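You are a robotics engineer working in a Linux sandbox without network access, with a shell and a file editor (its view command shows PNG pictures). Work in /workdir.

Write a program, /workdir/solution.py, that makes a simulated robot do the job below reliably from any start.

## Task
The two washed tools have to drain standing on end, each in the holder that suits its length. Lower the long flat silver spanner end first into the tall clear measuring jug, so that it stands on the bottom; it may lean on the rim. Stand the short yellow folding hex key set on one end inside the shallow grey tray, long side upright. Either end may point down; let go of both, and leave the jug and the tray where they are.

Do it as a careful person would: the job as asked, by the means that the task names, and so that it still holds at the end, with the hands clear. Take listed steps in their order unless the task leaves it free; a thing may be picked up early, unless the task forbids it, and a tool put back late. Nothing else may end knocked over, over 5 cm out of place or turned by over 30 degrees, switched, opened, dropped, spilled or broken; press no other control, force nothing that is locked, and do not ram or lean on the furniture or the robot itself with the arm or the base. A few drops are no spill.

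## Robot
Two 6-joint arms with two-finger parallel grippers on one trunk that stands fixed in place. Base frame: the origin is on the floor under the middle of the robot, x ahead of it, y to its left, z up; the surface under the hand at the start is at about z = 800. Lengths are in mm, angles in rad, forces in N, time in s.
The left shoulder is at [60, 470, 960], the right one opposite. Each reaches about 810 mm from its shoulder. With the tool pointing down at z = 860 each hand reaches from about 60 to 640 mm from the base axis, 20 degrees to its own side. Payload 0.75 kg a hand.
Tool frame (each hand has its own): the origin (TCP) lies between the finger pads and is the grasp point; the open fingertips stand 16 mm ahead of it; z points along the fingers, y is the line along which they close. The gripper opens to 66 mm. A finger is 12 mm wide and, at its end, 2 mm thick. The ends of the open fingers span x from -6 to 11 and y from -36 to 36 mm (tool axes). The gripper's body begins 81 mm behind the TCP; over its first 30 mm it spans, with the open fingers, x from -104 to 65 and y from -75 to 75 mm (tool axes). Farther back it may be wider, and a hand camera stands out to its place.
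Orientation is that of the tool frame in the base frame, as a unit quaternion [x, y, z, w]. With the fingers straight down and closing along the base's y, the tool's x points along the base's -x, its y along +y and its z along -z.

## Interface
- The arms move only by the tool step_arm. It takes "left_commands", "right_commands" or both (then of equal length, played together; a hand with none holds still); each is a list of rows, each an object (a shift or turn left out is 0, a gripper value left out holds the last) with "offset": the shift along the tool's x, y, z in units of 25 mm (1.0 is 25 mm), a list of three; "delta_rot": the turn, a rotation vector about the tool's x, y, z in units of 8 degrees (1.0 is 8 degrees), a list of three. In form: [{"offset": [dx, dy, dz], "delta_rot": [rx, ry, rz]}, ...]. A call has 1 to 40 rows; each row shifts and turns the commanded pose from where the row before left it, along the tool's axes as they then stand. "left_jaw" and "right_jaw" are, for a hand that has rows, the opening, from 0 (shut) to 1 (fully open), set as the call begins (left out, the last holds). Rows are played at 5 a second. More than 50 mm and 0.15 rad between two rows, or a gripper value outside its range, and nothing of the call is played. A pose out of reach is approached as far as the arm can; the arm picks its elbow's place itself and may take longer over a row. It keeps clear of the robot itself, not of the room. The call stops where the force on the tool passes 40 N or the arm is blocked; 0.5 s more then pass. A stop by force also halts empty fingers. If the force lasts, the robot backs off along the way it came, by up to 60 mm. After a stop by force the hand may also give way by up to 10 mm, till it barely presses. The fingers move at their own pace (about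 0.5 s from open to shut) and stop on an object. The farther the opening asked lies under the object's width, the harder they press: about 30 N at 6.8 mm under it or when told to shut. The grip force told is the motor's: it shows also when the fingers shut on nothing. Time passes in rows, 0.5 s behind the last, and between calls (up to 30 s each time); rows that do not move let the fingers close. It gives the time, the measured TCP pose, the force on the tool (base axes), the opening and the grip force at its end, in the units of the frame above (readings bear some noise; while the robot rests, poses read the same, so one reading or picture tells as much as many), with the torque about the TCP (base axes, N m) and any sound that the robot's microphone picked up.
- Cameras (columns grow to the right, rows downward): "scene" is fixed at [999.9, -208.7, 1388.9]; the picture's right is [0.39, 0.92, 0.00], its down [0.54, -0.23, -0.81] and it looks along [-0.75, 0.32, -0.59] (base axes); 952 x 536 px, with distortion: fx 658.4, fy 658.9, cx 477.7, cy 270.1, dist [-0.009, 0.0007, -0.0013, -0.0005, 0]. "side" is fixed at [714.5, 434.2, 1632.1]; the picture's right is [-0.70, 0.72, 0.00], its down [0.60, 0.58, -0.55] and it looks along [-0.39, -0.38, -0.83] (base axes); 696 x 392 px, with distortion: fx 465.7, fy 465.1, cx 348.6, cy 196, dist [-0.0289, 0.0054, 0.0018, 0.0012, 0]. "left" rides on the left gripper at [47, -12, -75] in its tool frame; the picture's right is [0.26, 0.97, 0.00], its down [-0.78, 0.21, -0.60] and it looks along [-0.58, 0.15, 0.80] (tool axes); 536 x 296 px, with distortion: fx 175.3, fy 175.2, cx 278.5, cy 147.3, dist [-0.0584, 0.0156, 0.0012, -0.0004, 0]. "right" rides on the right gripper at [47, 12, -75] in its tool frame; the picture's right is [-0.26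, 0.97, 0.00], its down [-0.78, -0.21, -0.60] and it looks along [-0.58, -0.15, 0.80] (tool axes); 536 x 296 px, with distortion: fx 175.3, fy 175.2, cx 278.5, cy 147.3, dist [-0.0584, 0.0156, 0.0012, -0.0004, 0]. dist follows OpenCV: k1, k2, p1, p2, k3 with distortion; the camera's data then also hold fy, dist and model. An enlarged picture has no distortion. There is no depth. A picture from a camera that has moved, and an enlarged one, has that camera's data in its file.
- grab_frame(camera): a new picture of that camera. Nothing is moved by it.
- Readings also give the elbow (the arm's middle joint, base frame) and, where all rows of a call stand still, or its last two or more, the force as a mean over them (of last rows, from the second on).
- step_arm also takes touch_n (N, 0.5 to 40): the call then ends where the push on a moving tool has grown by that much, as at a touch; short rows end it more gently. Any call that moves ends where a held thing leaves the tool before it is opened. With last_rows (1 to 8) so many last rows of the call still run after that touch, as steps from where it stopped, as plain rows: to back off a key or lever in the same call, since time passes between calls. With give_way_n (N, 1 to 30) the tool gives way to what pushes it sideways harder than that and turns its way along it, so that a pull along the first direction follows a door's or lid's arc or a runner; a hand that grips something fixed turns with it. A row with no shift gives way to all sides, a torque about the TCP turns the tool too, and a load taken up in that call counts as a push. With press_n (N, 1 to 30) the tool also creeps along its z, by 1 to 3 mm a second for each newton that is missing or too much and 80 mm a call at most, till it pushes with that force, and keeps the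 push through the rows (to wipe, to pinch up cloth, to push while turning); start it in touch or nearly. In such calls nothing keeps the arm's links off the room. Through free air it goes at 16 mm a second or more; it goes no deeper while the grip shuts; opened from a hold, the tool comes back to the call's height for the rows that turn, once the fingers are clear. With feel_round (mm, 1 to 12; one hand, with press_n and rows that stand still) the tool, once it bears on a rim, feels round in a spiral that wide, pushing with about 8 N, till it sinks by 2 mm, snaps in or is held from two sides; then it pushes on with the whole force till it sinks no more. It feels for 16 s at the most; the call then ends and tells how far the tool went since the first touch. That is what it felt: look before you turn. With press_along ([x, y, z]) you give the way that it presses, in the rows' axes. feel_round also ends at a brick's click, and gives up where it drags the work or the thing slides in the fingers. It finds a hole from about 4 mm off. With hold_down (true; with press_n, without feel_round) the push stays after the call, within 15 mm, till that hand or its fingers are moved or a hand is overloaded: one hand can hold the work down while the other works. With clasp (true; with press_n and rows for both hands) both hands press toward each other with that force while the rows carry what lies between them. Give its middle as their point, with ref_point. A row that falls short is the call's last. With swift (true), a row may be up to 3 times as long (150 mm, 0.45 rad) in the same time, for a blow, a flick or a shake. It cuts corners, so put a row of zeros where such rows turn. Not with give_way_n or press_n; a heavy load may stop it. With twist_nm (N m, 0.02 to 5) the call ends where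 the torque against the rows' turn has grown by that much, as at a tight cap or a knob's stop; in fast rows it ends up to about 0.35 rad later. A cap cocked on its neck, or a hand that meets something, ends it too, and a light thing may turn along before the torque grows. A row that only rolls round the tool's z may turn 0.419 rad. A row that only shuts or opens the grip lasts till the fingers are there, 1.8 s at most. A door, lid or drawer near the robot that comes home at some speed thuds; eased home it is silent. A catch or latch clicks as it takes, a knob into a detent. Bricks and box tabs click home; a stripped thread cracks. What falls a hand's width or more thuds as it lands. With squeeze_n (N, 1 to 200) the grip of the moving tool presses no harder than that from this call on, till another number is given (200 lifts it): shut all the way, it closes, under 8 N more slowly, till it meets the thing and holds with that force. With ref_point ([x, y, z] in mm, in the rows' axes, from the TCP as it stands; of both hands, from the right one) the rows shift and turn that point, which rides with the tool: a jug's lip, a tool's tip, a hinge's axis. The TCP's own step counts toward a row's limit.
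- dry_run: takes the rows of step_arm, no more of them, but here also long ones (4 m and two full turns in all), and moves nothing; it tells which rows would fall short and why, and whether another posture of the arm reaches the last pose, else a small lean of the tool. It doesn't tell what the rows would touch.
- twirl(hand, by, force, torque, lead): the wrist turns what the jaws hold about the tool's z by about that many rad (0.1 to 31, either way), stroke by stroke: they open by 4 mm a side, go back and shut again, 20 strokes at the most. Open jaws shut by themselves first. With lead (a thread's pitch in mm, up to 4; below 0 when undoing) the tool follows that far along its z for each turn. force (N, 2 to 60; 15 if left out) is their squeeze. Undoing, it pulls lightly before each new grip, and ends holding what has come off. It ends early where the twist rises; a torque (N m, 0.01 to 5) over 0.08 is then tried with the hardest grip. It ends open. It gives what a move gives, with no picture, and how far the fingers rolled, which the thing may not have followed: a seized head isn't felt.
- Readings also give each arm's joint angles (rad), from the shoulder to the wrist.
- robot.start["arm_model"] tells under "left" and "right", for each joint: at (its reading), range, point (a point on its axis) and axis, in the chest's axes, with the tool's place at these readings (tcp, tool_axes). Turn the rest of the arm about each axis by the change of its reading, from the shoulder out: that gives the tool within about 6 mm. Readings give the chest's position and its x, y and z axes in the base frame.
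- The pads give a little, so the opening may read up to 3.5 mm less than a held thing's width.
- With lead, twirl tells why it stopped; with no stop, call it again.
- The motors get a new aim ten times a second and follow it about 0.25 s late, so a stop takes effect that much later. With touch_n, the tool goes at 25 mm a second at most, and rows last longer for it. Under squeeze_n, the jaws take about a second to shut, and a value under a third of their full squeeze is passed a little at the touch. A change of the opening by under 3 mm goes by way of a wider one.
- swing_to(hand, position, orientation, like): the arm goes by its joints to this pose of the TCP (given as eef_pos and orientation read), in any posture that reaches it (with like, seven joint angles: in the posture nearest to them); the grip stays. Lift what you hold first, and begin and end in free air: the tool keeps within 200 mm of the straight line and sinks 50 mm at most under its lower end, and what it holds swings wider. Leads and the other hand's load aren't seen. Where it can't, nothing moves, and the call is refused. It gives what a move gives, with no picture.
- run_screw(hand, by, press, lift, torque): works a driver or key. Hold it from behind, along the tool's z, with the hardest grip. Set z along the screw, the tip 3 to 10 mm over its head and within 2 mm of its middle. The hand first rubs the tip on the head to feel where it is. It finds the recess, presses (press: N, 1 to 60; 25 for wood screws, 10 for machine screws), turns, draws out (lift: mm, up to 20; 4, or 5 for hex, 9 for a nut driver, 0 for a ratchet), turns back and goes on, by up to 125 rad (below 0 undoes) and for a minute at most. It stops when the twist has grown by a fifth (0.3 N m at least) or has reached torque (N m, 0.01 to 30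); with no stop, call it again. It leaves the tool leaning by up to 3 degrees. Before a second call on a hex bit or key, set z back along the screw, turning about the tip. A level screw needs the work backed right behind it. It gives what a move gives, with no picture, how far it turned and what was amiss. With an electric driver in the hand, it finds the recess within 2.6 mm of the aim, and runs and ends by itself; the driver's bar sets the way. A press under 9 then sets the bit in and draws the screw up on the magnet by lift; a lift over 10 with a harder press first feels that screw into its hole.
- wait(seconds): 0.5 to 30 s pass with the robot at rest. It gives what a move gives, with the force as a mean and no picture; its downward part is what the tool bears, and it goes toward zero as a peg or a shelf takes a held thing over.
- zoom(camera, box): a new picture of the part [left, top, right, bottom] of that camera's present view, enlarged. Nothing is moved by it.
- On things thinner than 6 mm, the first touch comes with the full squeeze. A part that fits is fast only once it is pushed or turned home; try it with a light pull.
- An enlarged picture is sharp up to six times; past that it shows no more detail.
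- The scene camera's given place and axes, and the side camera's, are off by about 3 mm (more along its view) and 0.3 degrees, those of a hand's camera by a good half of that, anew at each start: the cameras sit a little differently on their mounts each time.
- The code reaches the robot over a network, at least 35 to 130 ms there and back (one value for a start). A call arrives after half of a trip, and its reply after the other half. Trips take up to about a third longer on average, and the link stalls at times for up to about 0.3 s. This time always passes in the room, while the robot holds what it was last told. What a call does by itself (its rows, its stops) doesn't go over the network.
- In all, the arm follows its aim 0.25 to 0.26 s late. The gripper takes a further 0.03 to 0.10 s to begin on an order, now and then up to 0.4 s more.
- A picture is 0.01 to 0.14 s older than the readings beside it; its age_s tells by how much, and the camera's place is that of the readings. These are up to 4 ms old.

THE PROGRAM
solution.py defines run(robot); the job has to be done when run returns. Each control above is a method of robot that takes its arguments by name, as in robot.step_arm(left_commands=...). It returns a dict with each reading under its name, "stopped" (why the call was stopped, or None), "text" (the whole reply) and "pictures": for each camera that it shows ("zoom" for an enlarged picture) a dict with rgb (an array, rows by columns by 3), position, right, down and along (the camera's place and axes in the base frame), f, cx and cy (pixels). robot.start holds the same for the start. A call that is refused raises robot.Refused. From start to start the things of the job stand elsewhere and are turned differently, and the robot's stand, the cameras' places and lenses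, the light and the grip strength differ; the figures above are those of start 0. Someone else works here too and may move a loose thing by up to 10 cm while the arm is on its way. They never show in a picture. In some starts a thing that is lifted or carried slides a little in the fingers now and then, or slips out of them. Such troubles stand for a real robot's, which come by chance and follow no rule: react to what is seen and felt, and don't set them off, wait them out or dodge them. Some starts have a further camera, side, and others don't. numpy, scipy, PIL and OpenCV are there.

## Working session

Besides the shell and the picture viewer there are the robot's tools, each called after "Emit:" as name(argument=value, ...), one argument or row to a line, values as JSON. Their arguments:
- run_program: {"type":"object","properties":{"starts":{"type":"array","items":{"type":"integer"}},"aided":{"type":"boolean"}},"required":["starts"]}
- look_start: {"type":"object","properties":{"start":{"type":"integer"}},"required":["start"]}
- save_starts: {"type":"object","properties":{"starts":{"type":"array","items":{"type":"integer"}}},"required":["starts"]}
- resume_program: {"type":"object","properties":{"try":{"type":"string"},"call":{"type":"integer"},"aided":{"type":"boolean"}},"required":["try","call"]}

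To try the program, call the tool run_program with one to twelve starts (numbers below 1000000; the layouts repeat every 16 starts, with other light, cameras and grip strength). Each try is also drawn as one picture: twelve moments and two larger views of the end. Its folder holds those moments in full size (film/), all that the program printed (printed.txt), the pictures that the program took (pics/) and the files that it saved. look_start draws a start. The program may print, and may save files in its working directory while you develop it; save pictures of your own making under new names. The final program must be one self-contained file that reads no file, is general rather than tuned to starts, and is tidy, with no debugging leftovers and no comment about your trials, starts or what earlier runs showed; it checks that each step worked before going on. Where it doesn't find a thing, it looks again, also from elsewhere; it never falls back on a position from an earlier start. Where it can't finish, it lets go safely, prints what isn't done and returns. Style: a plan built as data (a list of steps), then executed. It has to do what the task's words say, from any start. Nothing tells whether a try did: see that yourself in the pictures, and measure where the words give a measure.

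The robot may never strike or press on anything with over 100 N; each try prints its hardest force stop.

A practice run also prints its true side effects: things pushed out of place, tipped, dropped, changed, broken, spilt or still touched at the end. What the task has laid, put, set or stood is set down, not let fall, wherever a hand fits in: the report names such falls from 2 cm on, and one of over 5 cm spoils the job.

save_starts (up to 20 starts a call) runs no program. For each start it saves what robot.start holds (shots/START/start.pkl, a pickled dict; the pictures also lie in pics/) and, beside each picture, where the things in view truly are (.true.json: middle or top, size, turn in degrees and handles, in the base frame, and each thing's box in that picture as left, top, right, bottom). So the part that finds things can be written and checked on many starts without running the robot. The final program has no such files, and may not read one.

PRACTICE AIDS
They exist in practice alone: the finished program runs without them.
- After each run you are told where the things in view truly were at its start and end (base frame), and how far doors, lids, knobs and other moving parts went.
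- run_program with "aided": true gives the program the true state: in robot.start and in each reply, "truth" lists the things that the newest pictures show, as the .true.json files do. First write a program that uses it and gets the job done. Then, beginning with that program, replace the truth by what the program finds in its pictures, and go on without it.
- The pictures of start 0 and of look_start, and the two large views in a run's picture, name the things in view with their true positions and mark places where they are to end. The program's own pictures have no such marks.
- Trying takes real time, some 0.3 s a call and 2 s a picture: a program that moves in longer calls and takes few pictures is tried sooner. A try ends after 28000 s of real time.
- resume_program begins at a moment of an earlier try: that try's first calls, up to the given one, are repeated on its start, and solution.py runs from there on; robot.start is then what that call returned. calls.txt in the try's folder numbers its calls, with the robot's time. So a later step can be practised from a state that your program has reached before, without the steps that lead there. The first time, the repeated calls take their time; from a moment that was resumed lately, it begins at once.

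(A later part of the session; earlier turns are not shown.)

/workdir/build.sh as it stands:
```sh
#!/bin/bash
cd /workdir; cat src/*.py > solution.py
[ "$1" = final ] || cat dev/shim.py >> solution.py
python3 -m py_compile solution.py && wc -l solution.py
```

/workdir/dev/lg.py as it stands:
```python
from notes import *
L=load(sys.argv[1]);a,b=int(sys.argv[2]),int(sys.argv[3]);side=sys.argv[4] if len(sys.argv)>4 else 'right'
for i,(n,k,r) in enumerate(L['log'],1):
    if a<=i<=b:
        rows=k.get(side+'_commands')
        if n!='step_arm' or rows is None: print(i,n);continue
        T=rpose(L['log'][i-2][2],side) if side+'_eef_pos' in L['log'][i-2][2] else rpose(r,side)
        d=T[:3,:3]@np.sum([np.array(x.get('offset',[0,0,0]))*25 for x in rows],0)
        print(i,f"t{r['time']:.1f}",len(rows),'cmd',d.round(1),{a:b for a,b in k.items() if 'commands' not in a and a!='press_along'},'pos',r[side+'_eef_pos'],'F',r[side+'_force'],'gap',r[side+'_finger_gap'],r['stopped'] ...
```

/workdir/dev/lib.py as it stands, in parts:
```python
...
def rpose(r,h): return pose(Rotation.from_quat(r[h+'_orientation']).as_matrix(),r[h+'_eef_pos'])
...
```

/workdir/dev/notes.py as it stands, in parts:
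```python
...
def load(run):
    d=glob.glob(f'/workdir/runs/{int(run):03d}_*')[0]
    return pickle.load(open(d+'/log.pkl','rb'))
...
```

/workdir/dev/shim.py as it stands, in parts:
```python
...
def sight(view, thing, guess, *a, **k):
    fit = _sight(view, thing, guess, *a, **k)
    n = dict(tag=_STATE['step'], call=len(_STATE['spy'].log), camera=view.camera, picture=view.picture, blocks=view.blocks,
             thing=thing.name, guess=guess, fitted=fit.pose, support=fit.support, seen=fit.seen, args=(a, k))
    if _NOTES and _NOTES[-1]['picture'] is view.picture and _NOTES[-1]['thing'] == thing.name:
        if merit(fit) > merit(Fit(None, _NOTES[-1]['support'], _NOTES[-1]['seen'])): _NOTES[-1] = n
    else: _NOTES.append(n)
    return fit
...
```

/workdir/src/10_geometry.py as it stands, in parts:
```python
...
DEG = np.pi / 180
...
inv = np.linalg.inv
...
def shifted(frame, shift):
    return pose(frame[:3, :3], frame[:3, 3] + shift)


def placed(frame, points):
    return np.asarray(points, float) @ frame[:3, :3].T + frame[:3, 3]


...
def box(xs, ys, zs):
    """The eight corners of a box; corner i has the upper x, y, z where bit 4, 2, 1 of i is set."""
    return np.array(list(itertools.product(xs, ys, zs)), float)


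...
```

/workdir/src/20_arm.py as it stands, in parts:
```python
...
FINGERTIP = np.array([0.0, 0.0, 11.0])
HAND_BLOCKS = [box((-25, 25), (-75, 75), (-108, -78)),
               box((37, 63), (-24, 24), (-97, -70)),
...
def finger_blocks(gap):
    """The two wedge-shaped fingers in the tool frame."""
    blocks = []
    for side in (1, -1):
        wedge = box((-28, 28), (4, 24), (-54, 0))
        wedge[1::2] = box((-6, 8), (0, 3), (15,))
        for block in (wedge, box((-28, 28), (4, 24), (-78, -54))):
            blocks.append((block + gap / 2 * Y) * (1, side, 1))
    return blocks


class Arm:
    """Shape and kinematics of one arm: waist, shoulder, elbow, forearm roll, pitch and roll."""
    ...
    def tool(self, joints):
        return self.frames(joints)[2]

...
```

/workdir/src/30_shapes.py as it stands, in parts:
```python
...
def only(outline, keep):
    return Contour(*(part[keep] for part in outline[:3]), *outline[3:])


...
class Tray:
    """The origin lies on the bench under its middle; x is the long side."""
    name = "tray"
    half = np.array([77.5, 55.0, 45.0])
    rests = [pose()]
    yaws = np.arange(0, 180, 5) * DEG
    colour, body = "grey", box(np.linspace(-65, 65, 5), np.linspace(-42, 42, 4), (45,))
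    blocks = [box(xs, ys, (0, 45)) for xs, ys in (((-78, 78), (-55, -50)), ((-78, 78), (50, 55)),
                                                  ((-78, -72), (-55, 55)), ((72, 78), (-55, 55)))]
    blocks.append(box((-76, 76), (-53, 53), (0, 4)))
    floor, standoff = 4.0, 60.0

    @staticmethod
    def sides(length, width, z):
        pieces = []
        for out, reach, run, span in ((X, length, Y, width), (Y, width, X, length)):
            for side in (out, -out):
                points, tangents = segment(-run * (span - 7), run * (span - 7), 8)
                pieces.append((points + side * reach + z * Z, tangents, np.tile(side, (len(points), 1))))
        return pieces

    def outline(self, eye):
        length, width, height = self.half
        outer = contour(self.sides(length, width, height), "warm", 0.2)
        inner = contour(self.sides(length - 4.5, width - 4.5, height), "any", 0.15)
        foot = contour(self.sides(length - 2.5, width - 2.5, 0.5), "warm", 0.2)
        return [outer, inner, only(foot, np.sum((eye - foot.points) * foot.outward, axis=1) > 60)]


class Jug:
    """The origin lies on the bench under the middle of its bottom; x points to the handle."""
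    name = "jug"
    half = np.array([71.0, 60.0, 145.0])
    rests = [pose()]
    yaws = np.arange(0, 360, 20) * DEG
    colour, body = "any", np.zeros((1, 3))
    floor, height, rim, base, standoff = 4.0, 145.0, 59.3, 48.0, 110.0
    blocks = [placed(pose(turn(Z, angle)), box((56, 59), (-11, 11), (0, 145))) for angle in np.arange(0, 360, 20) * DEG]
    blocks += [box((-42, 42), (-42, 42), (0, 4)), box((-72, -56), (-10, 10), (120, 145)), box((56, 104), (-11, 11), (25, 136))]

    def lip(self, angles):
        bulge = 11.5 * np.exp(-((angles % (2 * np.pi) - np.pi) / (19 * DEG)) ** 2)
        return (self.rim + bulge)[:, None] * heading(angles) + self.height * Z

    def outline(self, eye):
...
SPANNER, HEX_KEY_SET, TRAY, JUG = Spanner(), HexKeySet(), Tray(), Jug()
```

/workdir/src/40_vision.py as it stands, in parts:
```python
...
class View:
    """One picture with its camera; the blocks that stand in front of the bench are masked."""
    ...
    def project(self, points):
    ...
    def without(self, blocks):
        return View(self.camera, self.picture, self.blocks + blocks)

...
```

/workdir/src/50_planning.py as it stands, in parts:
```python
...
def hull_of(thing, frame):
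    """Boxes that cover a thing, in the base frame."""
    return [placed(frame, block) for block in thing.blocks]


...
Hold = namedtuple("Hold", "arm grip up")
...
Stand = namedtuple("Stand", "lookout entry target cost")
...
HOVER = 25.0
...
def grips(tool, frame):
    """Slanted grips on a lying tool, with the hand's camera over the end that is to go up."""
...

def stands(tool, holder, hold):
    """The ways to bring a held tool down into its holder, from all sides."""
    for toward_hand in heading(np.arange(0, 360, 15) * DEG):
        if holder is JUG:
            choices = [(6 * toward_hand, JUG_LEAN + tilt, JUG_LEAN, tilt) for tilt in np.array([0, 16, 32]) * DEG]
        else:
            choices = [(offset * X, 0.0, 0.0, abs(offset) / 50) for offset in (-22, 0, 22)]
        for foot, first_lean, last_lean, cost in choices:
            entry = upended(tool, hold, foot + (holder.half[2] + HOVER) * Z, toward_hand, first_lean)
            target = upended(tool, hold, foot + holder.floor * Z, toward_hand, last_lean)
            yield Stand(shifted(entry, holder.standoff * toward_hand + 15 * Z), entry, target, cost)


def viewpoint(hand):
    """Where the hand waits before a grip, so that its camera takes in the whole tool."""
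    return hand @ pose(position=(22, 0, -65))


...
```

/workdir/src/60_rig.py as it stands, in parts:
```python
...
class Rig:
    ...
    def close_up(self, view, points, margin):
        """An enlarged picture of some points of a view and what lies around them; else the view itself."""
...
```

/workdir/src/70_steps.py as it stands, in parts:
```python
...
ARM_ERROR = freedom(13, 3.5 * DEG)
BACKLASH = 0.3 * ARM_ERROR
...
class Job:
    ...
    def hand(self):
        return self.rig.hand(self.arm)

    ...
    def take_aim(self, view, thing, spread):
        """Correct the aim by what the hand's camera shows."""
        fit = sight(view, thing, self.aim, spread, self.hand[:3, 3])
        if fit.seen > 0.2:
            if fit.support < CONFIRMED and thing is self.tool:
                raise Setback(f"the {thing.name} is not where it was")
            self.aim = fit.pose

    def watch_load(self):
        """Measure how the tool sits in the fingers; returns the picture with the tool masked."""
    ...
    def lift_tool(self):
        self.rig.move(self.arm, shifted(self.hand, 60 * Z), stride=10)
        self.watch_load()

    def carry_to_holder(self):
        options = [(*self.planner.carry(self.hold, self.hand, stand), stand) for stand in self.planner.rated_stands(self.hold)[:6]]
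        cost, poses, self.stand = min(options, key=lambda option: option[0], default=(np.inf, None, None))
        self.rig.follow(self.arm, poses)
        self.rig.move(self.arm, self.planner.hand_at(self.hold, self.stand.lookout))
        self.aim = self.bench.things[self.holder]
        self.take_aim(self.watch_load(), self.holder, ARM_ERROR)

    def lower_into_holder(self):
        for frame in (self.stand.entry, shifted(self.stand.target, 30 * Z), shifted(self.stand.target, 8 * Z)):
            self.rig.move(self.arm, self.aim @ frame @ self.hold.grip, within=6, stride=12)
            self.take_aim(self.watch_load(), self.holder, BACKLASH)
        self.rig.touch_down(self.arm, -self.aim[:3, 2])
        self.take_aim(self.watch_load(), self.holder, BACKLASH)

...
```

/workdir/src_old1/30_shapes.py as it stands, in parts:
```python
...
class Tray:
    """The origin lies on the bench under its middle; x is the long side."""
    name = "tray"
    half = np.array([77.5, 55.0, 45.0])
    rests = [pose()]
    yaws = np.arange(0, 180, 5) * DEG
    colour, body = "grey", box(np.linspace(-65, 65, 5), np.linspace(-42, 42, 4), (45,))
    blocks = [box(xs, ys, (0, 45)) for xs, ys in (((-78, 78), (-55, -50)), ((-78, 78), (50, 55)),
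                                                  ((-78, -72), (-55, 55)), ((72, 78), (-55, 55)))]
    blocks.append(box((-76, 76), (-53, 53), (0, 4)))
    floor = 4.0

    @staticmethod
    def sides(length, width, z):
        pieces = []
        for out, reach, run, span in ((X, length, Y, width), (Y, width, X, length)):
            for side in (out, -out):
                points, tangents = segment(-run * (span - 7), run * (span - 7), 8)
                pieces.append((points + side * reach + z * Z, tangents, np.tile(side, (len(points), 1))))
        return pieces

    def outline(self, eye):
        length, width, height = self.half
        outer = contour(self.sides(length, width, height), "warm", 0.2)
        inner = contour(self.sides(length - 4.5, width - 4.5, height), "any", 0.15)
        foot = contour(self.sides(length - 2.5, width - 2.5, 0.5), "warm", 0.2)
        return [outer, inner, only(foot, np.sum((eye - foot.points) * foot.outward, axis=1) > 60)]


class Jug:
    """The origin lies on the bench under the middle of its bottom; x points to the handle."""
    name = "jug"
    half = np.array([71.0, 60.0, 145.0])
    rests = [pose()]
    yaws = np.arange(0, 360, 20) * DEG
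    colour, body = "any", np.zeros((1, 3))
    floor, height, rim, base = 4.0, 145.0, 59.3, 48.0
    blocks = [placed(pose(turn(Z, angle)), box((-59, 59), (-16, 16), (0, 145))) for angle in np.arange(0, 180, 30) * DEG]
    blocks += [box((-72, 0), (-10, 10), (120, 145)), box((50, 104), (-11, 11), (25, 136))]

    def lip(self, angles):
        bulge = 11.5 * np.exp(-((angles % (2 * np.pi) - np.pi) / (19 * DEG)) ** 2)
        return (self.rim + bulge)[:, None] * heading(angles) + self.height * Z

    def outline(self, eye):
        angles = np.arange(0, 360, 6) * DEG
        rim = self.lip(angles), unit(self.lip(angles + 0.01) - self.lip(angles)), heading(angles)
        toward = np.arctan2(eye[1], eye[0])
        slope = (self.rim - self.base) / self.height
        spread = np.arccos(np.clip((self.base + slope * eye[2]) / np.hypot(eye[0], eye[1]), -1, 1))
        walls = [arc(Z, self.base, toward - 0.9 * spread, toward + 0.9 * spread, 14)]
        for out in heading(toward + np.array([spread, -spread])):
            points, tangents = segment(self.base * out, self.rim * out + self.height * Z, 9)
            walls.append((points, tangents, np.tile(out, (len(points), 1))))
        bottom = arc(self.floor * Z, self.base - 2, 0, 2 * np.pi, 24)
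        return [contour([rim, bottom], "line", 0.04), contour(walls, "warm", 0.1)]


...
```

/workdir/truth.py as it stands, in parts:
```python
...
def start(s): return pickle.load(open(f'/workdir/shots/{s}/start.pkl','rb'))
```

View /workdir/pics/a.png

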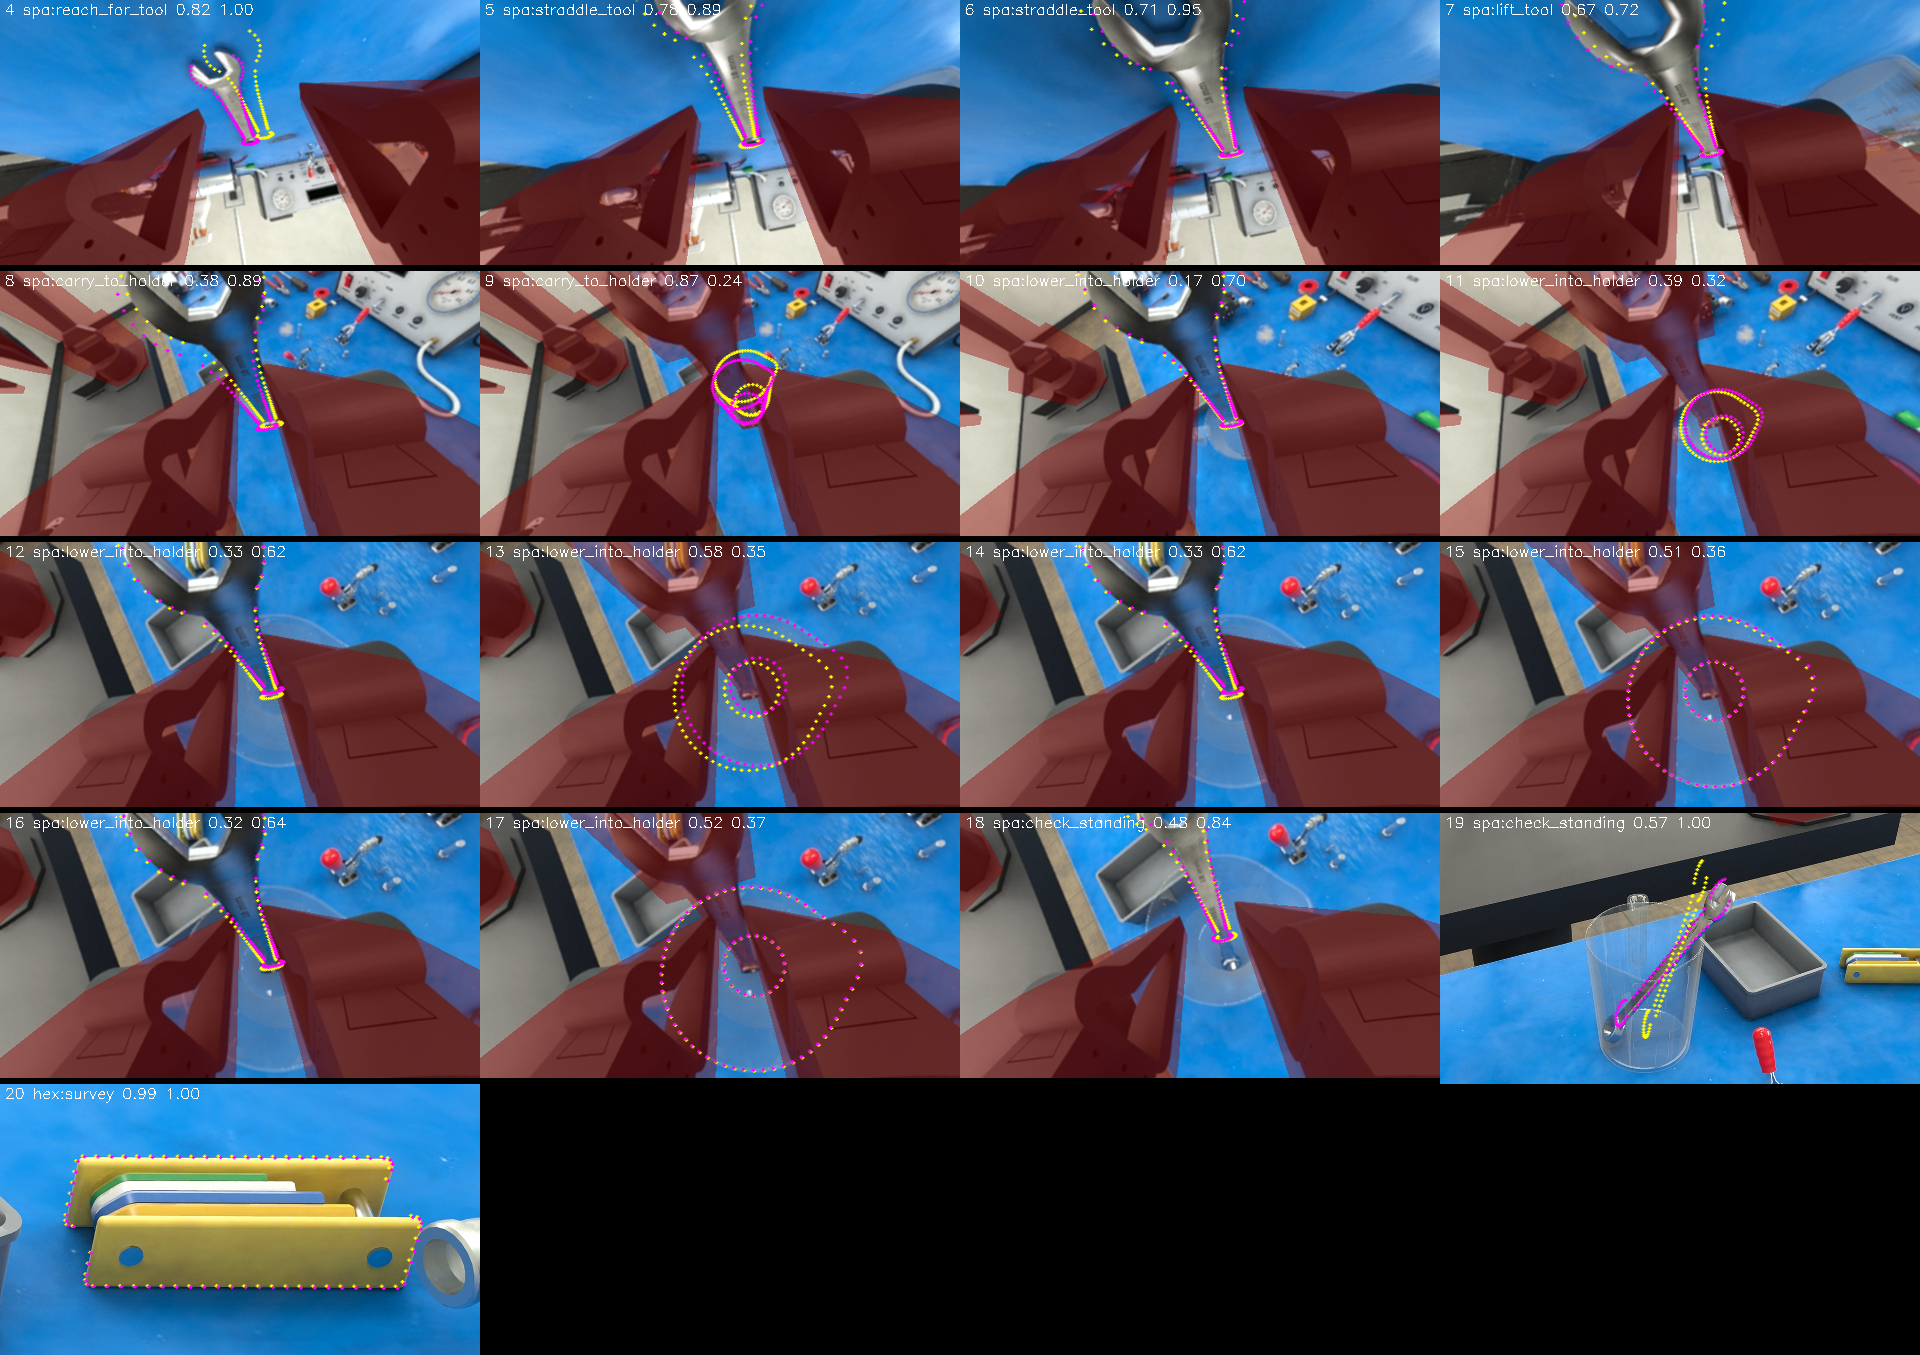

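```bash
cd /workdir/dev; cat >> notes.py <<'E'
E
python3 - <<'E'
from notes import *
L=load(11)
print(type(L['start']['truth']))
for i,(n,k,r) in enumerate(L['log'],1):
    if n in('grab_frame','zoom') and 17<i<57:
        T=r['truth'];T=T['things'] if isinstance(T,dict) else T
        t={x['name']:x for x in T}
        f=lambda a:(t[a].get('centre') or t[a].get('top'),t[a].get('yaw'),t[a].get('tilt'),t[a].get('foot_top_z')) if a in t else None
        print(i,k['camera'],f('spanner'),f('jug'),f('hex key set') if i>40 else '')
for t in L['trace']:
    if 'let_go' in t['step'] or 'spa:survey' in t['step']: print({k:v[:3,3].round(1) for k,v in t['things'].items()})
E
python3 lg.py 11 13 36
```

```text
<class 'list'>
20 right ([417.0, -168.0, 844.0], -168.0, 1, [836.0, 852.0]) ([458.0, 32.0, 804.0], 162.0, None, None) 
23 right ([417.0, -79.0, 1112.0], -156.0, 93, [999.0, 1226.0]) ([458.0, 32.0, 804.0], 162.0, None, None) 
26 right ([445.0, 28.0, 1084.0], -16.0, 90, [971.0, 1197.0]) ([458.0, 32.0, 804.0], 162.0, None, None) 
28 right ([455.0, 53.0, 935.0], 71.0, 74, [825.0, 1045.0]) ([458.0, 32.0, 804.0], 162.0, None, None) 
30 right ([462.0, 57.0, 920.0], 75.0, 74, [810.0, 1030.0]) ([458.0, 32.0, 804.0], 162.0, None, None) 
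33 right ([464.0, 59.0, 914.0], 75.0, 74, [804.0, 1024.0]) ([458.0, 32.0, 804.0], 162.0, None, None) 
36 right ([460.0, 49.0, 900.0], 75.0, 55, [804.0, 996.0]) ([457.0, 28.0, 804.0], 162.0, None, None) 
39 scene ([460.0, 49.0, 900.0], 75.0, 55, [804.0, 996.0]) ([457.0, 28.0, 804.0], 162.0, None, None) 
40 scene ([460.0, 49.0, 900.0], 75.0, 55, [804.0, 996.0]) ([457.0, 28.0, 804.0], 162.0, None, None) 
41 side ([460.0, 49.0, 900.0], 75.0, 55, [804.0, 996.0]) ([457.0, 28.0, 804.0], 162.0, None, None) ([470.0, 345.0, 814.0], 66.0, 0, [800.0, 828.0])
42 scene ([460.0, 49.0, 900.0], 75.0, 55, [804.0, 996.0]) ([457.0, 28.0, 804.0], 162.0, None, None) ([470.0, 345.0, 814.0], 66.0, 0, [800.0, 828.0])
43 scene ([460.0, 49.0, 900.0], 75.0, 55, [804.0, 996.0]) ([457.0, 28.0, 804.0], 162.0, None, None) ([470.0, 345.0, 814.0], 66.0, 0, [800.0, 828.0])
45 left ([460.0, 49.0, 900.0], 75.0, 55, [804.0, 996.0]) ([457.0, 28.0, 804.0], 162.0, None, None) ([470.0, 345.0, 814.0], 66.0, 0, [800.0, 828.0])
48 left ([460.0, 49.0, 900.0], 75.0, 55, [804.0, 996.0]) ([457.0, 28.0, 804.0], 162.0, None, None) ([470.0, 345.0, 814.0], 66.0, 0, [800.0, 828.0])
50 left ([460.0, 49.0, 900.0], 75.0, 55, [804.0, 996.0]) ([457.0, 28.0, 804.0], 162.0, None, None) ([470.0, 345.0, 814.0], 66.0, 0, [800.0, 828.0])
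53 left ([460.0, 49.0, 900.0], 75.0, 55, [804.0, 996.0]) ([457.0, 28.0, 804.0], 162.0, None, None) ([468.0, 349.0, 853.0], 68.0, 3, [838.0, 868.0])
56 left ([460.0, 49.0, 900.0], 75.0, 55, [804.0, 996.0]) ([457.0, 28.0, 804.0], 162.0, None, None) ([398.0, 254.0, 932.0], 130.0, 87, [878.0, 986.0])
{'spanner': array([ 415.7, -162.2,  805.5]), 'jug': array([451.9,  32.3, 800. ]), 'hex key set': array([462.8, 346.8, 814. ]), 'tray': array([393.4, 196.6, 800. ])}
{'spanner': array([459.7,  60.3, 914.4]), 'jug': array([451.9,  32.3, 800. ]), 'hex key set': array([462.8, 346.8, 814. ]), 'tray': array([393.4, 196.6, 800. ])}
13 grab_frame
14 t26.8 3 cmd [  2.9   7.8 -18.7] {} pos [390.4, -184.3, 822.1] F [-7.5, -8.9, 5.3] gap 46.1 
15 t28.5 5 cmd [0. 0. 0.] {'press_n': 4.0} pos [391.5, -182.8, 819.4] F [-9.3, -9.0, 9.0] gap 46.4 
16 t30.1 5 cmd [0. 0. 0.] {'press_n': 4.0} pos [391.7, -182.6, 819.5] F [-8.9, -9.9, 8.7] gap 46.4 
17 grab_frame
18 t31.2 1 cmd [0. 0. 0.] {'right_jaw': 0.0} pos [392.9, -183.9, 819.2] F [-6.7, -7.7, 8.6] gap 19.8 
19 t33.2 7 cmd [-0.  0. 60.] {} pos [387.7, -186.5, 856.9] F [1.2, -0.9, -12.2] gap 19.8 
20 grab_frame
21 t40.5 30 cmd [  78.2 -168.   136.7] {} pos [409.5, -94.5, 1137.0] F [1.8, 2.2, -8.9] gap 19.8 
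22 t41.2 1 cmd [1.5 2.1 3. ] {} pos [412.5, -93.1, 1144.0] F [4.9, 1.9, -7.0] gap 19.8 
23 grab_frame
24 t44.1 10 cmd [ 35.6 104.  -31.4] {} pos [445.0, 7.6, 1134.4] F [-16.7, -15.5, -10.7] gap 19.8 
25 t45.1 2 cmd [  3.1   3.8 -20.4] {} pos [446.7, 13.4, 1115.8] F [-13.7, -10.1, -6.8] gap 19.8 
26 grab_frame
27 t48.5 13 cmd [   5.9   12.8 -146.6] {} pos [461.3, 46.3, 970.8] F [-18.8, -19.8, -6.2] gap 19.8 
28 grab_frame
29 t49.8 2 cmd [  7.4   1.4 -16.9] {} pos [466.8, 50.3, 956.0] F [-7.7, -7.2, 0.9] gap 19.8 
30 grab_frame
31 t51.7 5 cmd [0. 0. 0.] {'press_n': 4.0} pos [468.5, 52.0, 949.4] F [5.5, 7.5, 8.5] gap 19.8 
32 t53.2 5 cmd [0. 0. 0.] {'press_n': 4.0} pos [468.6, 52.2, 949.2] F [4.6, 6.2, 8.0] gap 19.8 
33 grab_frame
34 t54.5 1 cmd [0. 0. 0.] {'right_jaw': 0.5454545454545454} pos [468.1, 50.6, 945.9] F [3.6, 4.1, 6.5] gap 35.8 
35 t56.3 6 cmd [-11.3 -36.2  46.5] {} pos [457.1, 16.3, 965.9] F [17.7, 19.5, -0.4] gap 35.8 
36 grab_frame
```

```bash
cd /workdir/dev; python3 notes.py 11 22-26 640
```

```text
(no output)
```

View /workdir/pics/a.png

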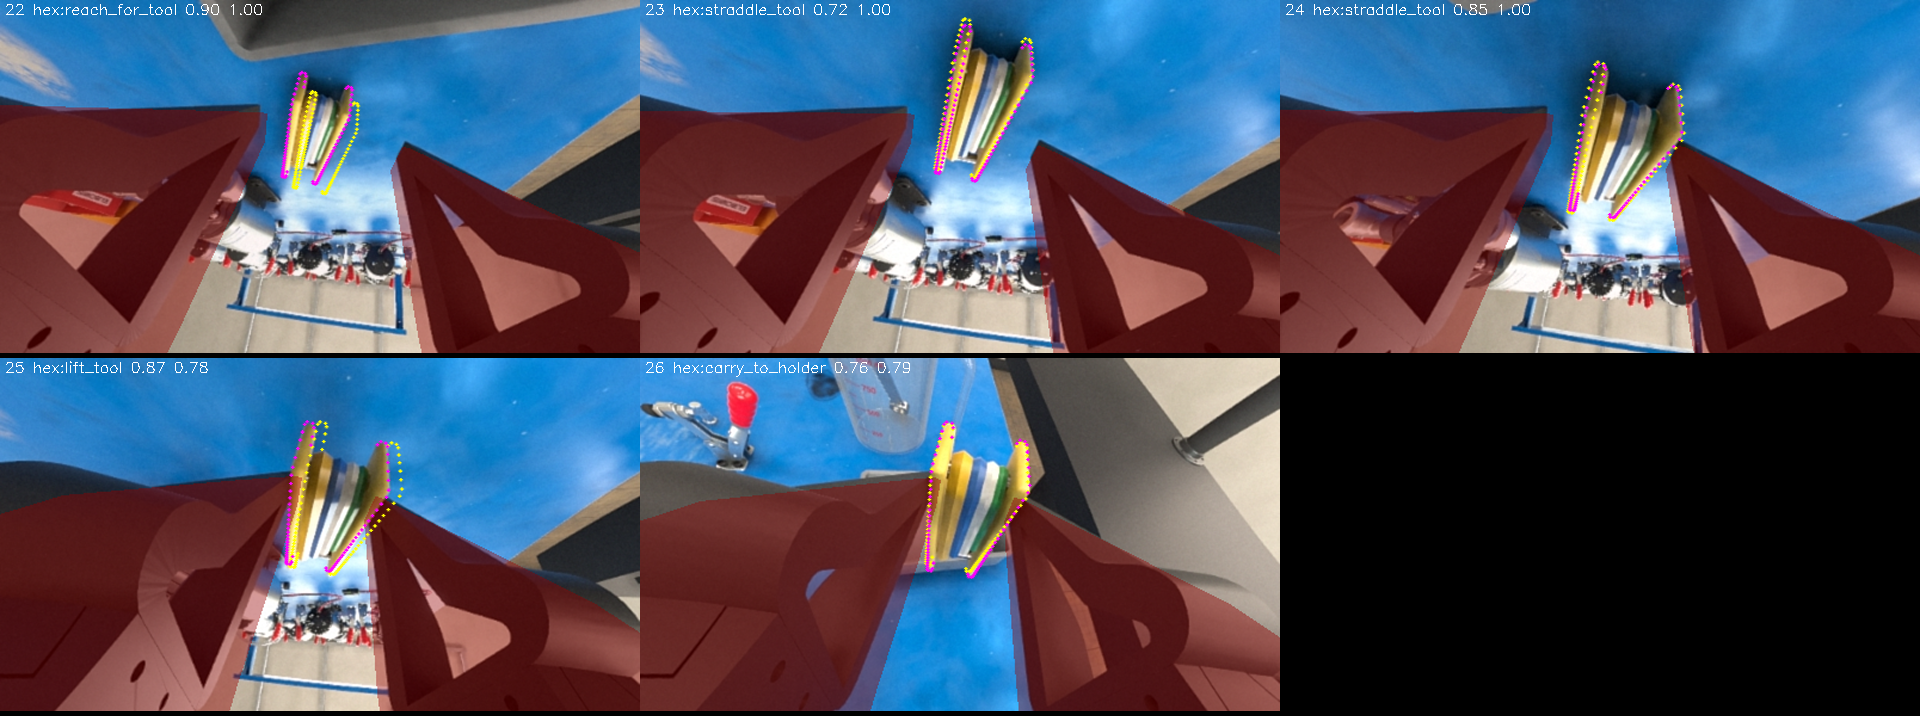

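```bash
cd /workdir; python3 - <<'E'
s=open('src/30_shapes.py').read()
s=s.replace("    floor, standoff = 4.0, 60.0\n","    floor, standoff = 4.0, (130.0, 90.0)\n").replace("floor, height, rim, base, standoff = 4.0, 145.0, 59.3, 48.0, 110.0","floor, height, rim, base, standoff = 4.0, 145.0, 59.3, 48.0, (130.0, 130.0)")
s=s.replace('''        return [outer, inner, only(foot, np.sum((eye - foot.points) * foot.outward, axis=1) > 60)]
''','''        facing = np.sum((eye - foot.points) * foot.outward, axis=1) > 0.12 * eye[2]
        return [outer, inner] + ([only(foot, facing)] if facing.any() else [])
''')
open('src/30_shapes.py','w').write(s)
s=open('src/20_arm.py').read()
s=s.replace("box((-28, 28), (4, 24), (-78, -54))):","box((-28, 28), (4, 36), (-78, -52))):")
open('src/20_arm.py','w').write(s)
s=open('src/50_planning.py').read()
s=s.replace('''            yield Stand(shifted(entry, holder.standoff * toward_hand + 15 * Z), entry, target, cost)
''','''            back, aside = holder.standoff
            lookout = shifted(entry, back * toward_hand - hold.arm.mirror * aside * np.cross(Z, toward_hand) + 15 * Z)
            yield Stand(lookout, entry, target, cost)
''')
open('src/50_planning.py','w').write(s)
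s=open('src/70_steps.py').read()
s=s.replace('''        self.take_aim(self.watch_load(), self.holder, ARM_ERROR)
''','''        view = self.watch_load()
        sight(view, self.holder, self.aim, ARM_ERROR, self.hand[:3, 3])
        self.take_aim(self.enlarged(view), self.holder, ARM_ERROR)

    def enlarged(self, view):
        return self.rig.close_up(view, np.concatenate(hull_of(self.holder, self.aim)), 40).without(hull_of(self.tool, self.hand @ inv(self.hold.grip)))
''')
s=s.replace('''            self.take_aim(self.watch_load(), self.holder, BACKLASH)
        self.rig.touch_down''','''            view = self.watch_load()
            if frame is self.stand.entry:
                held = self.bench.things[self.holder] @ inv(self.aim) @ self.hand @ inv(self.hold.grip)
                sight(self.rig.close_up(self.rig.fixed["scene"], np.concatenate(hull_of(self.tool, held)+hull_of(self.holder, self.bench.things[self.holder])), 30), self.tool, held, BACKLASH)
            sight(view, self.holder, self.aim, BACKLASH, self.hand[:3, 3])
        self.rig.touch_down''').replace('''        self.take_aim(self.watch_load(), self.holder, BACKLASH)

    def let_go''','''        self.watch_load()

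    def let_go''')
open('src/70_steps.py','w').write(s)
E
./build.sh; cd dev; python3 - <<'E'
from lib import *
# where does the holder appear at the lookout?
d=start(0)
for side in('right','left'):
  arm=Arm(side,d);H=rpose(d,side);p=d['pictures'][side]
  for tool,holder in((SPANNER,JUG),(HEX_KEY_SET,TRAY)):
    for grip,up,sl in list(grips(tool,tool.rests[0]))[1:4:2]:
      for st in list(stands(tool,holder,Hold(arm,grip,up)))[:3:2]:
        T=H@inv(st.lookout@grip);v=View(side,p)
        print(side,tool.name,round(sl/DEG),v.project(placed(T,[[0,0,holder.half[2]],[0,0,0]])).round().ravel(),'tcp',v.project(H[:3,3]).round())
E
```

```text
1139 solution.py
right spanner 25 [369.  87. 351. 119.] tcp [279. 136.]
right spanner 25 [365. 125. 360. 169.] tcp [279. 136.]
right spanner 41 [366.  48. 344.  78.] tcp [279. 136.]
right spanner 41 [358.  87. 350. 129.] tcp [279. 136.]
right hex key set 25 [353.  95. 350. 115.] tcp [279. 136.]
right hex key set 25 [344.  74. 342.  95.] tcp [279. 136.]
right hex key set 41 [350.  60. 344.  80.] tcp [279. 136.]
right hex key set 41 [341.  33. 337.  56.] tcp [279. 136.]
left spanner 25 [188.  86. 206. 118.] tcp [279. 135.]
left spanner 25 [192. 124. 197. 169.] tcp [279. 135.]
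left spanner 41 [191.  47. 213.  78.] tcp [279. 135.]
left spanner 41 [199.  86. 208. 129.] tcp [279. 135.]
left hex key set 25 [204.  94. 207. 114.] tcp [279. 135.]
left hex key set 25 [213.  73. 216.  94.] tcp [279. 135.]
left hex key set 41 [208.  59. 213.  79.] tcp [279. 135.]
left hex key set 41 [217.  32. 221.  55.] tcp [279. 135.]
```

```bash
cd /workdir; python3 - <<'E'
s=open('src/30_shapes.py').read()
s=s.replace("    floor, standoff = 4.0, (130.0, 90.0)\n","    floor = 4.0\n").replace("floor, height, rim, base, standoff = 4.0, 145.0, 59.3, 48.0, (130.0, 130.0)","floor, height, rim, base = 4.0, 145.0, 59.3, 48.0")
open('src/30_shapes.py','w').write(s)
s=open('src/50_planning.py').read()
a=s.index("            back, aside = holder.standoff");b=s.index("def viewpoint")
s=s[:a]+'''            yield Stand(lookout(holder, hold, target), entry, target, cost)


'''+s[b:]
s=s.replace('''def stands(tool, holder, hold):''','''def lookout(holder, hold, target):
    """The tool's pose above and beside its target from which the hand's camera sees the holder past the load."""
    frame = shifted(target, (holder.half[2] + HOVER + 10) * Z)
    hand = frame @ hold.grip
    eye = placed(hand, HAND_CAMERA * (1, hold.arm.mirror, 1))
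    ray = hand[:3, :3] @ (FREE_SIGHT * (1, hold.arm.mirror, 1))
    return shifted(frame, (ray * (eye[2] - holder.half[2] / 2) / ray[2] - eye) * (1, 1, 0))


def stands(tool, holder, hold):''')
open('src/50_planning.py','w').write(s)
s=open('src/20_arm.py').read()
s=s.replace('''HAND_BLOCKS = [''','''HAND_CAMERA = np.array([47.0, 12.0, -75.0])     # on the right hand; the left one is its mirror image
FREE_SIGHT = np.array([-0.36, 0.45, 1.08])      # a line from that camera that passes the fingers and their load
HAND_BLOCKS = [''')
open('src/20_arm.py','w').write(s)
E
./build.sh
```

```text
1148 solution.py
```

Emit:
run_program(
  starts=[1,4,6,13],
  aided=true,
)

```text
start 1: the program ran to its end; ended at 116 s after 76 calls; force stops 0; side effects: none; picture: runs/012_start1/film.png
truly, at the start (base frame, mm): spanner middle [416.0, -227.0, 805.0], turned -2.0 degrees; jug top [396.0, -20.0, 804.0], turned -177.0 degrees; hex key set middle [356.0, 390.0, 814.0], turned -62.0 degrees; clip tray top [315.0, 220.0, 804.0], turned 172.0 degrees; measuring jug middle [381.0, -21.0, 872.0], turned -177.0 degrees; hose clips tray middle [315.0, 220.0, 822.0], turned 172.0 degrees; loose bypass pump outlet elbow middle [553.0, 321.0, 851.0], turned to 0.0 degrees (shut 0.0, open -90.0); test front clamp lever middle [595.0, 50.0, 851.0], turned to 42.0 degrees (shut 0.0, open 42.0); test front clamp arm middle [637.0, 50.0, 845.0], turned to 80.0 degrees (shut 0.0, open 80.0); bypass pump middle [615.0, 405.0, 847.0], turned -90.0 degrees; loose bypass pump inlet elbow middle [677.0, 321.0, 851.0], turned to 0.0 degrees (shut 0.0, open -90.0); pressure switch pump middle [614.0, -341.0, 847.0], turned -90.0 degrees; black pump lead middle [692.0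, -247.0, 806.0]; red pump lead middle [689.0, -253.0, 806.0]; loose switch pump outlet elbow middle [553.0, -414.0, 851.0], turned to 0.0 degrees (shut 0.0, open -90.0); loose bypass pump connector middle [723.0, 358.0, 807.0], turned -86.0 degrees
truly, at the end (base frame, mm): spanner middle [405.0, -3.0, 899.0], turned -104.0 degrees; jug top [396.0, -21.0, 804.0], turned -177.0 degrees; hex key set middle [317.0, 216.0, 856.0], turned 138.0 degrees; clip tray top [315.0, 220.0, 804.0], turned 172.0 degrees; hose clips tray middle [315.0, 220.0, 822.0], turned 172.0 degrees
truly, parts that move: loose bypass pump outlet elbow turns from 0 (shut) to -90 (open) degrees: 0 at the start, 0 to 0 on the way, 0 at the end; test front clamp lever turns from 0 (shut) to 42 (open) degrees: 42 at the start, 42 to 42 on the way, 42 at the end; test front clamp arm turns from 0 (shut) to 80 (open) degrees: 80 at the start, 80 to 80 on the way, 80 at the end; loose bypass pump inlet elbow turns from 0 (shut) to -90 (open) degrees: 0 at the start, 0 to 0 on the way, 0 at the end; loose switch pump outlet elbow turns from 0 (shut) to -90 (open) degrees: 0 at the start, 0 to 0 on the way, 0 at the end; test rear clamp arm turns from 0 (shut) to 80 (open) degrees: 80 at the start, 80 to 80 on the way, 80 at the end; test rear clamp lever turns from 0 (shut) to 42 (open) degrees: 42 at the start, 42 to 42 on the way, 42 at the end; bay five front clamp lever turns from 0 (shut) to 42 (open) degrees: -0 at the start, -0 to -0 on the way, -0 at the end

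start 4: the program ran to its end; ended at 119 s after 77 calls; force stops 0; side effects: none; picture: runs/012_start4/film.png
truly, at the start (base frame, mm): spanner middle [374.0, -237.0, 805.0], turned -21.0 degrees; jug top [547.0, -64.0, 804.0], turned 152.0 degrees; hex key set middle [358.0, 322.0, 814.0], turned 51.0 degrees; clip tray top [475.0, 143.0, 804.0], turned 85.0 degrees; measuring jug middle [534.0, -57.0, 872.0], turned 152.0 degrees; hose clips tray middle [475.0, 143.0, 822.0], turned 85.0 degrees; loose bypass pump outlet elbow middle [553.0, 321.0, 851.0], turned to 0.0 degrees (shut 0.0, open -90.0); test front clamp lever middle [595.0, 50.0, 851.0], turned to 42.0 degrees (shut 0.0, open 42.0); bypass pump middle [615.0, 405.0, 847.0], turned -90.0 degrees; loose bypass pump inlet elbow middle [677.0, 321.0, 851.0], turned to 0.0 degrees (shut 0.0, open -90.0); pressure switch pump middle [614.0, -341.0, 847.0], turned -90.0 degrees; test front clamp arm middle [637.0, 50.0, 845.0], turned to 80.0 degrees (shut 0.0, open 80.0); loose switch pump outlet elbow middle [553.0, -414.0, 851.0], turned to 0.0 degrees (shut 0.0, open -90.0); red pump lead middle [689.0, -253.0, 806.0]; black pump lead middle [692.0, -247.0, 806.0]; loose bypass pump connector middle [723.0, 358.0, 807.0], turned -86.0 degrees
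truly, at the end (base frame, mm): spanner middle [556.0, -46.0, 899.0], turned -104.0 degrees; jug top [547.0, -64.0, 804.0], turned 152.0 degrees; hex key set middle [475.0, 136.0, 856.0], turned -91.0 degrees; clip tray top [475.0, 143.0, 804.0], turned 85.0 degrees
truly, parts that move: loose bypass pump outlet elbow turns from 0 (shut) to -90 (open) degrees: 0 at the start, 0 to 0 on the way, 0 at the end; test front clamp lever turns from 0 (shut) to 42 (open) degrees: 42 at the start, 42 to 42 on the way, 42 at the end; loose bypass pump inlet elbow turns from 0 (shut) to -90 (open) degrees: 0 at the start, 0 to 0 on the way, 0 at the end; test front clamp arm turns from 0 (shut) to 80 (open) degrees: 80 at the start, 80 to 80 on the way, 80 at the end; loose switch pump outlet elbow turns from 0 (shut) to -90 (open) degrees: 0 at the start, 0 to 0 on the way, 0 at the end; loose switch pump inlet elbow turns from 0 (shut) to -90 (open) degrees: 0 at the start, 0 to 0 on the way, 0 at the end; test rear clamp arm turns from 0 (shut) to 80 (open) degrees: 80 at the start, 80 to 80 on the way, 80 at the end; test rear clamp lever turns from 0 (shut) to 42 (open) degrees: 42 at the start, 42 to 42 on the way, 42 at the end

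start 6: the program ran to its end; ended at 32 s after 19 calls; force stops 0; side effects: none; picture: runs/012_start6/film.png
truly, at the start (base frame, mm): spanner middle [494.0, -114.0, 805.0], turned 2.0 degrees; jug top [415.0, 43.0, 804.0], turned 156.0 degrees; hex key set middle [288.0, 297.0, 814.0], turned 78.0 degrees; clip tray top [553.0, 249.0, 804.0], turned -146.0 degrees; measuring jug middle [402.0, 49.0, 872.0], turned 156.0 degrees; hose clips tray middle [553.0, 249.0, 822.0], turned -146.0 degrees; loose bypass pump outlet elbow middle [553.0, 371.0, 851.0], turned to 0.0 degrees (shut 0.0, open -90.0); test front clamp lever middle [595.0, 100.0, 851.0], turned to 42.0 degrees (shut 0.0, open 42.0); test front clamp arm middle [637.0, 100.0, 845.0], turned to 80.0 degrees (shut 0.0, open 80.0); bypass pump middle [615.0, 455.0, 847.0], turned -90.0 degrees; loose bypass pump inlet elbow middle [677.0, 371.0, 851.0], turned to 0.0 degrees (shut 0.0, open -90.0)
truly, at the end (base frame, mm): spanner middle [485.0, -117.0, 805.0], turned 2.0 degrees; jug top [415.0, 43.0, 804.0], turned 156.0 degrees; hex key set middle [288.0, 297.0, 814.0], turned 78.0 degrees; clip tray top [553.0, 249.0, 804.0], turned -146.0 degrees; measuring jug middle [402.0, 49.0, 872.0], turned 156.0 degrees; pressure switch pump middle [614.0, -291.0, 847.0], turned -90.0 degrees; red pump lead middle [689.0, -203.0, 806.0]; black pump lead middle [692.0, -197.0, 806.0]; test front clamp lever middle [595.0, 100.0, 851.0], turned to 42.0 degrees (shut 0.0, open 42.0); loose switch pump outlet elbow middle [553.0, -364.0, 851.0], turned to 0.0 degrees (shut 0.0, open -90.0); test front clamp arm middle [637.0, 100.0, 845.0], turned to 80.0 degrees (shut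 0.0, open 80.0); long brass hose barb middle [546.0, -393.0, 851.0], turned 90.0 degrees; loose switch pump inlet elbow middle [677.0, -364.0, 851.0], turned to 0.0 degrees (shut 0.0, open -90.0); green suction coupling middle [795.0, -132.0, 811.0], turned 4.0 degrees; loose switch pump connector middle [723.0, -327.0, 807.0], turned -86.0 degrees; long brass hose barb middle [684.0, -393.0, 851.0], turned 90.0 degrees
truly, parts that move: loose bypass pump outlet elbow turns from 0 (shut) to -90 (open) degrees: 0 at the start, 0 to 0 on the way, 0 at the end; test front clamp lever turns from 0 (shut) to 42 (open) degrees: 42 at the start, 42 to 42 on the way, 42 at the end; test front clamp arm turns from 0 (shut) to 80 (open) degrees: 80 at the start, 80 to 80 on the way, 80 at the end; loose bypass pump inlet elbow turns from 0 (shut) to -90 (open) degrees: 0 at the start, 0 to 0 on the way, 0 at the end; loose switch pump outlet elbow turns from 0 (shut) to -90 (open) degrees: 0 at the start, 0 to 0 on the way, 0 at the end; loose switch pump inlet elbow turns from 0 (shut) to -90 (open) degrees: 0 at the start, 0 to 0 on the way, 0 at the end
the fingers do not hold the spanner

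start 13: the program ran to its end; ended at 117 s after 75 calls; force stops 0; side effects: none; picture: runs/012_start13/film.png
truly, at the start (base frame, mm): spanner middle [354.0, -133.0, 805.0], turned -110.0 degrees; jug top [510.0, -13.0, 804.0], turned 4.0 degrees; hex key set middle [480.0, 209.0, 814.0], turned -168.0 degrees; clip tray top [334.0, 123.0, 804.0], turned 179.0 degrees; loose bypass pump outlet elbow middle [553.0, 321.0, 851.0], turned to 0.0 degrees (shut 0.0, open -90.0); measuring jug middle [525.0, -12.0, 872.0], turned 4.0 degrees; hose clips tray middle [334.0, 123.0, 822.0], turned 179.0 degrees; bypass pump middle [615.0, 405.0, 847.0], turned -90.0 degrees; loose bypass pump inlet elbow middle [677.0, 321.0, 851.0], turned to 0.0 degrees (shut 0.0, open -90.0); test front clamp lever middle [595.0, 50.0, 851.0], turned to 42.0 degrees (shut 0.0, open 42.0); test front clamp arm middle [637.0, 50.0, 845.0], turned to 80.0 degrees (shut 0.0, open 80.0); pressure switch pump middle [614.0, -341.0, 847.0], turned -90.0 degrees; loose bypass pump connector middle [723.0, 358.0, 807.0], turned -86.0 degrees; loose switch pump outlet elbow middle [553.0, -414.0, 851.0], turned to 0.0 degrees (shut 0.0, open -90.0); red pump lead middle [689.0, 482.0, 806.0]; long brass hose barb middle [546.0, -443.0, 851.0], turned 90.0 degrees
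truly, at the end (base frame, mm): spanner middle [510.0, 6.0, 900.0], turned 95.0 degrees; jug top [510.0, -15.0, 804.0], turned 5.0 degrees; hex key set middle [322.0, 119.0, 856.0], turned -174.0 degrees; clip tray top [334.0, 123.0, 804.0], turned 179.0 degrees; hose clips tray middle [334.0, 123.0, 822.0], turned 179.0 degrees
truly, parts that move: loose bypass pump outlet elbow turns from 0 (shut) to -90 (open) degrees: 0 at the start, 0 to 0 on the way, 0 at the end; loose bypass pump inlet elbow turns from 0 (shut) to -90 (open) degrees: 0 at the start, 0 to 0 on the way, 0 at the end; test front clamp lever turns from 0 (shut) to 42 (open) degrees: 42 at the start, 42 to 42 on the way, 42 at the end; test front clamp arm turns from 0 (shut) to 80 (open) degrees: 80 at the start, 80 to 80 on the way, 80 at the end; loose switch pump outlet elbow turns from 0 (shut) to -90 (open) degrees: 0 at the start, 0 to 0 on the way, 0 at the end; loose switch pump inlet elbow turns from 0 (shut) to -90 (open) degrees: 0 at the start, 0 to 0 on the way, 0 at the end; test rear clamp arm turns from 0 (shut) to 80 (open) degrees: 80 at the start, 80 to 80 on the way, 80 at the end; test rear clamp lever turns from 0 (shut) to 42 (open) degrees: 42 at the start, 42 to 42 on the way, 42 at the end
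```

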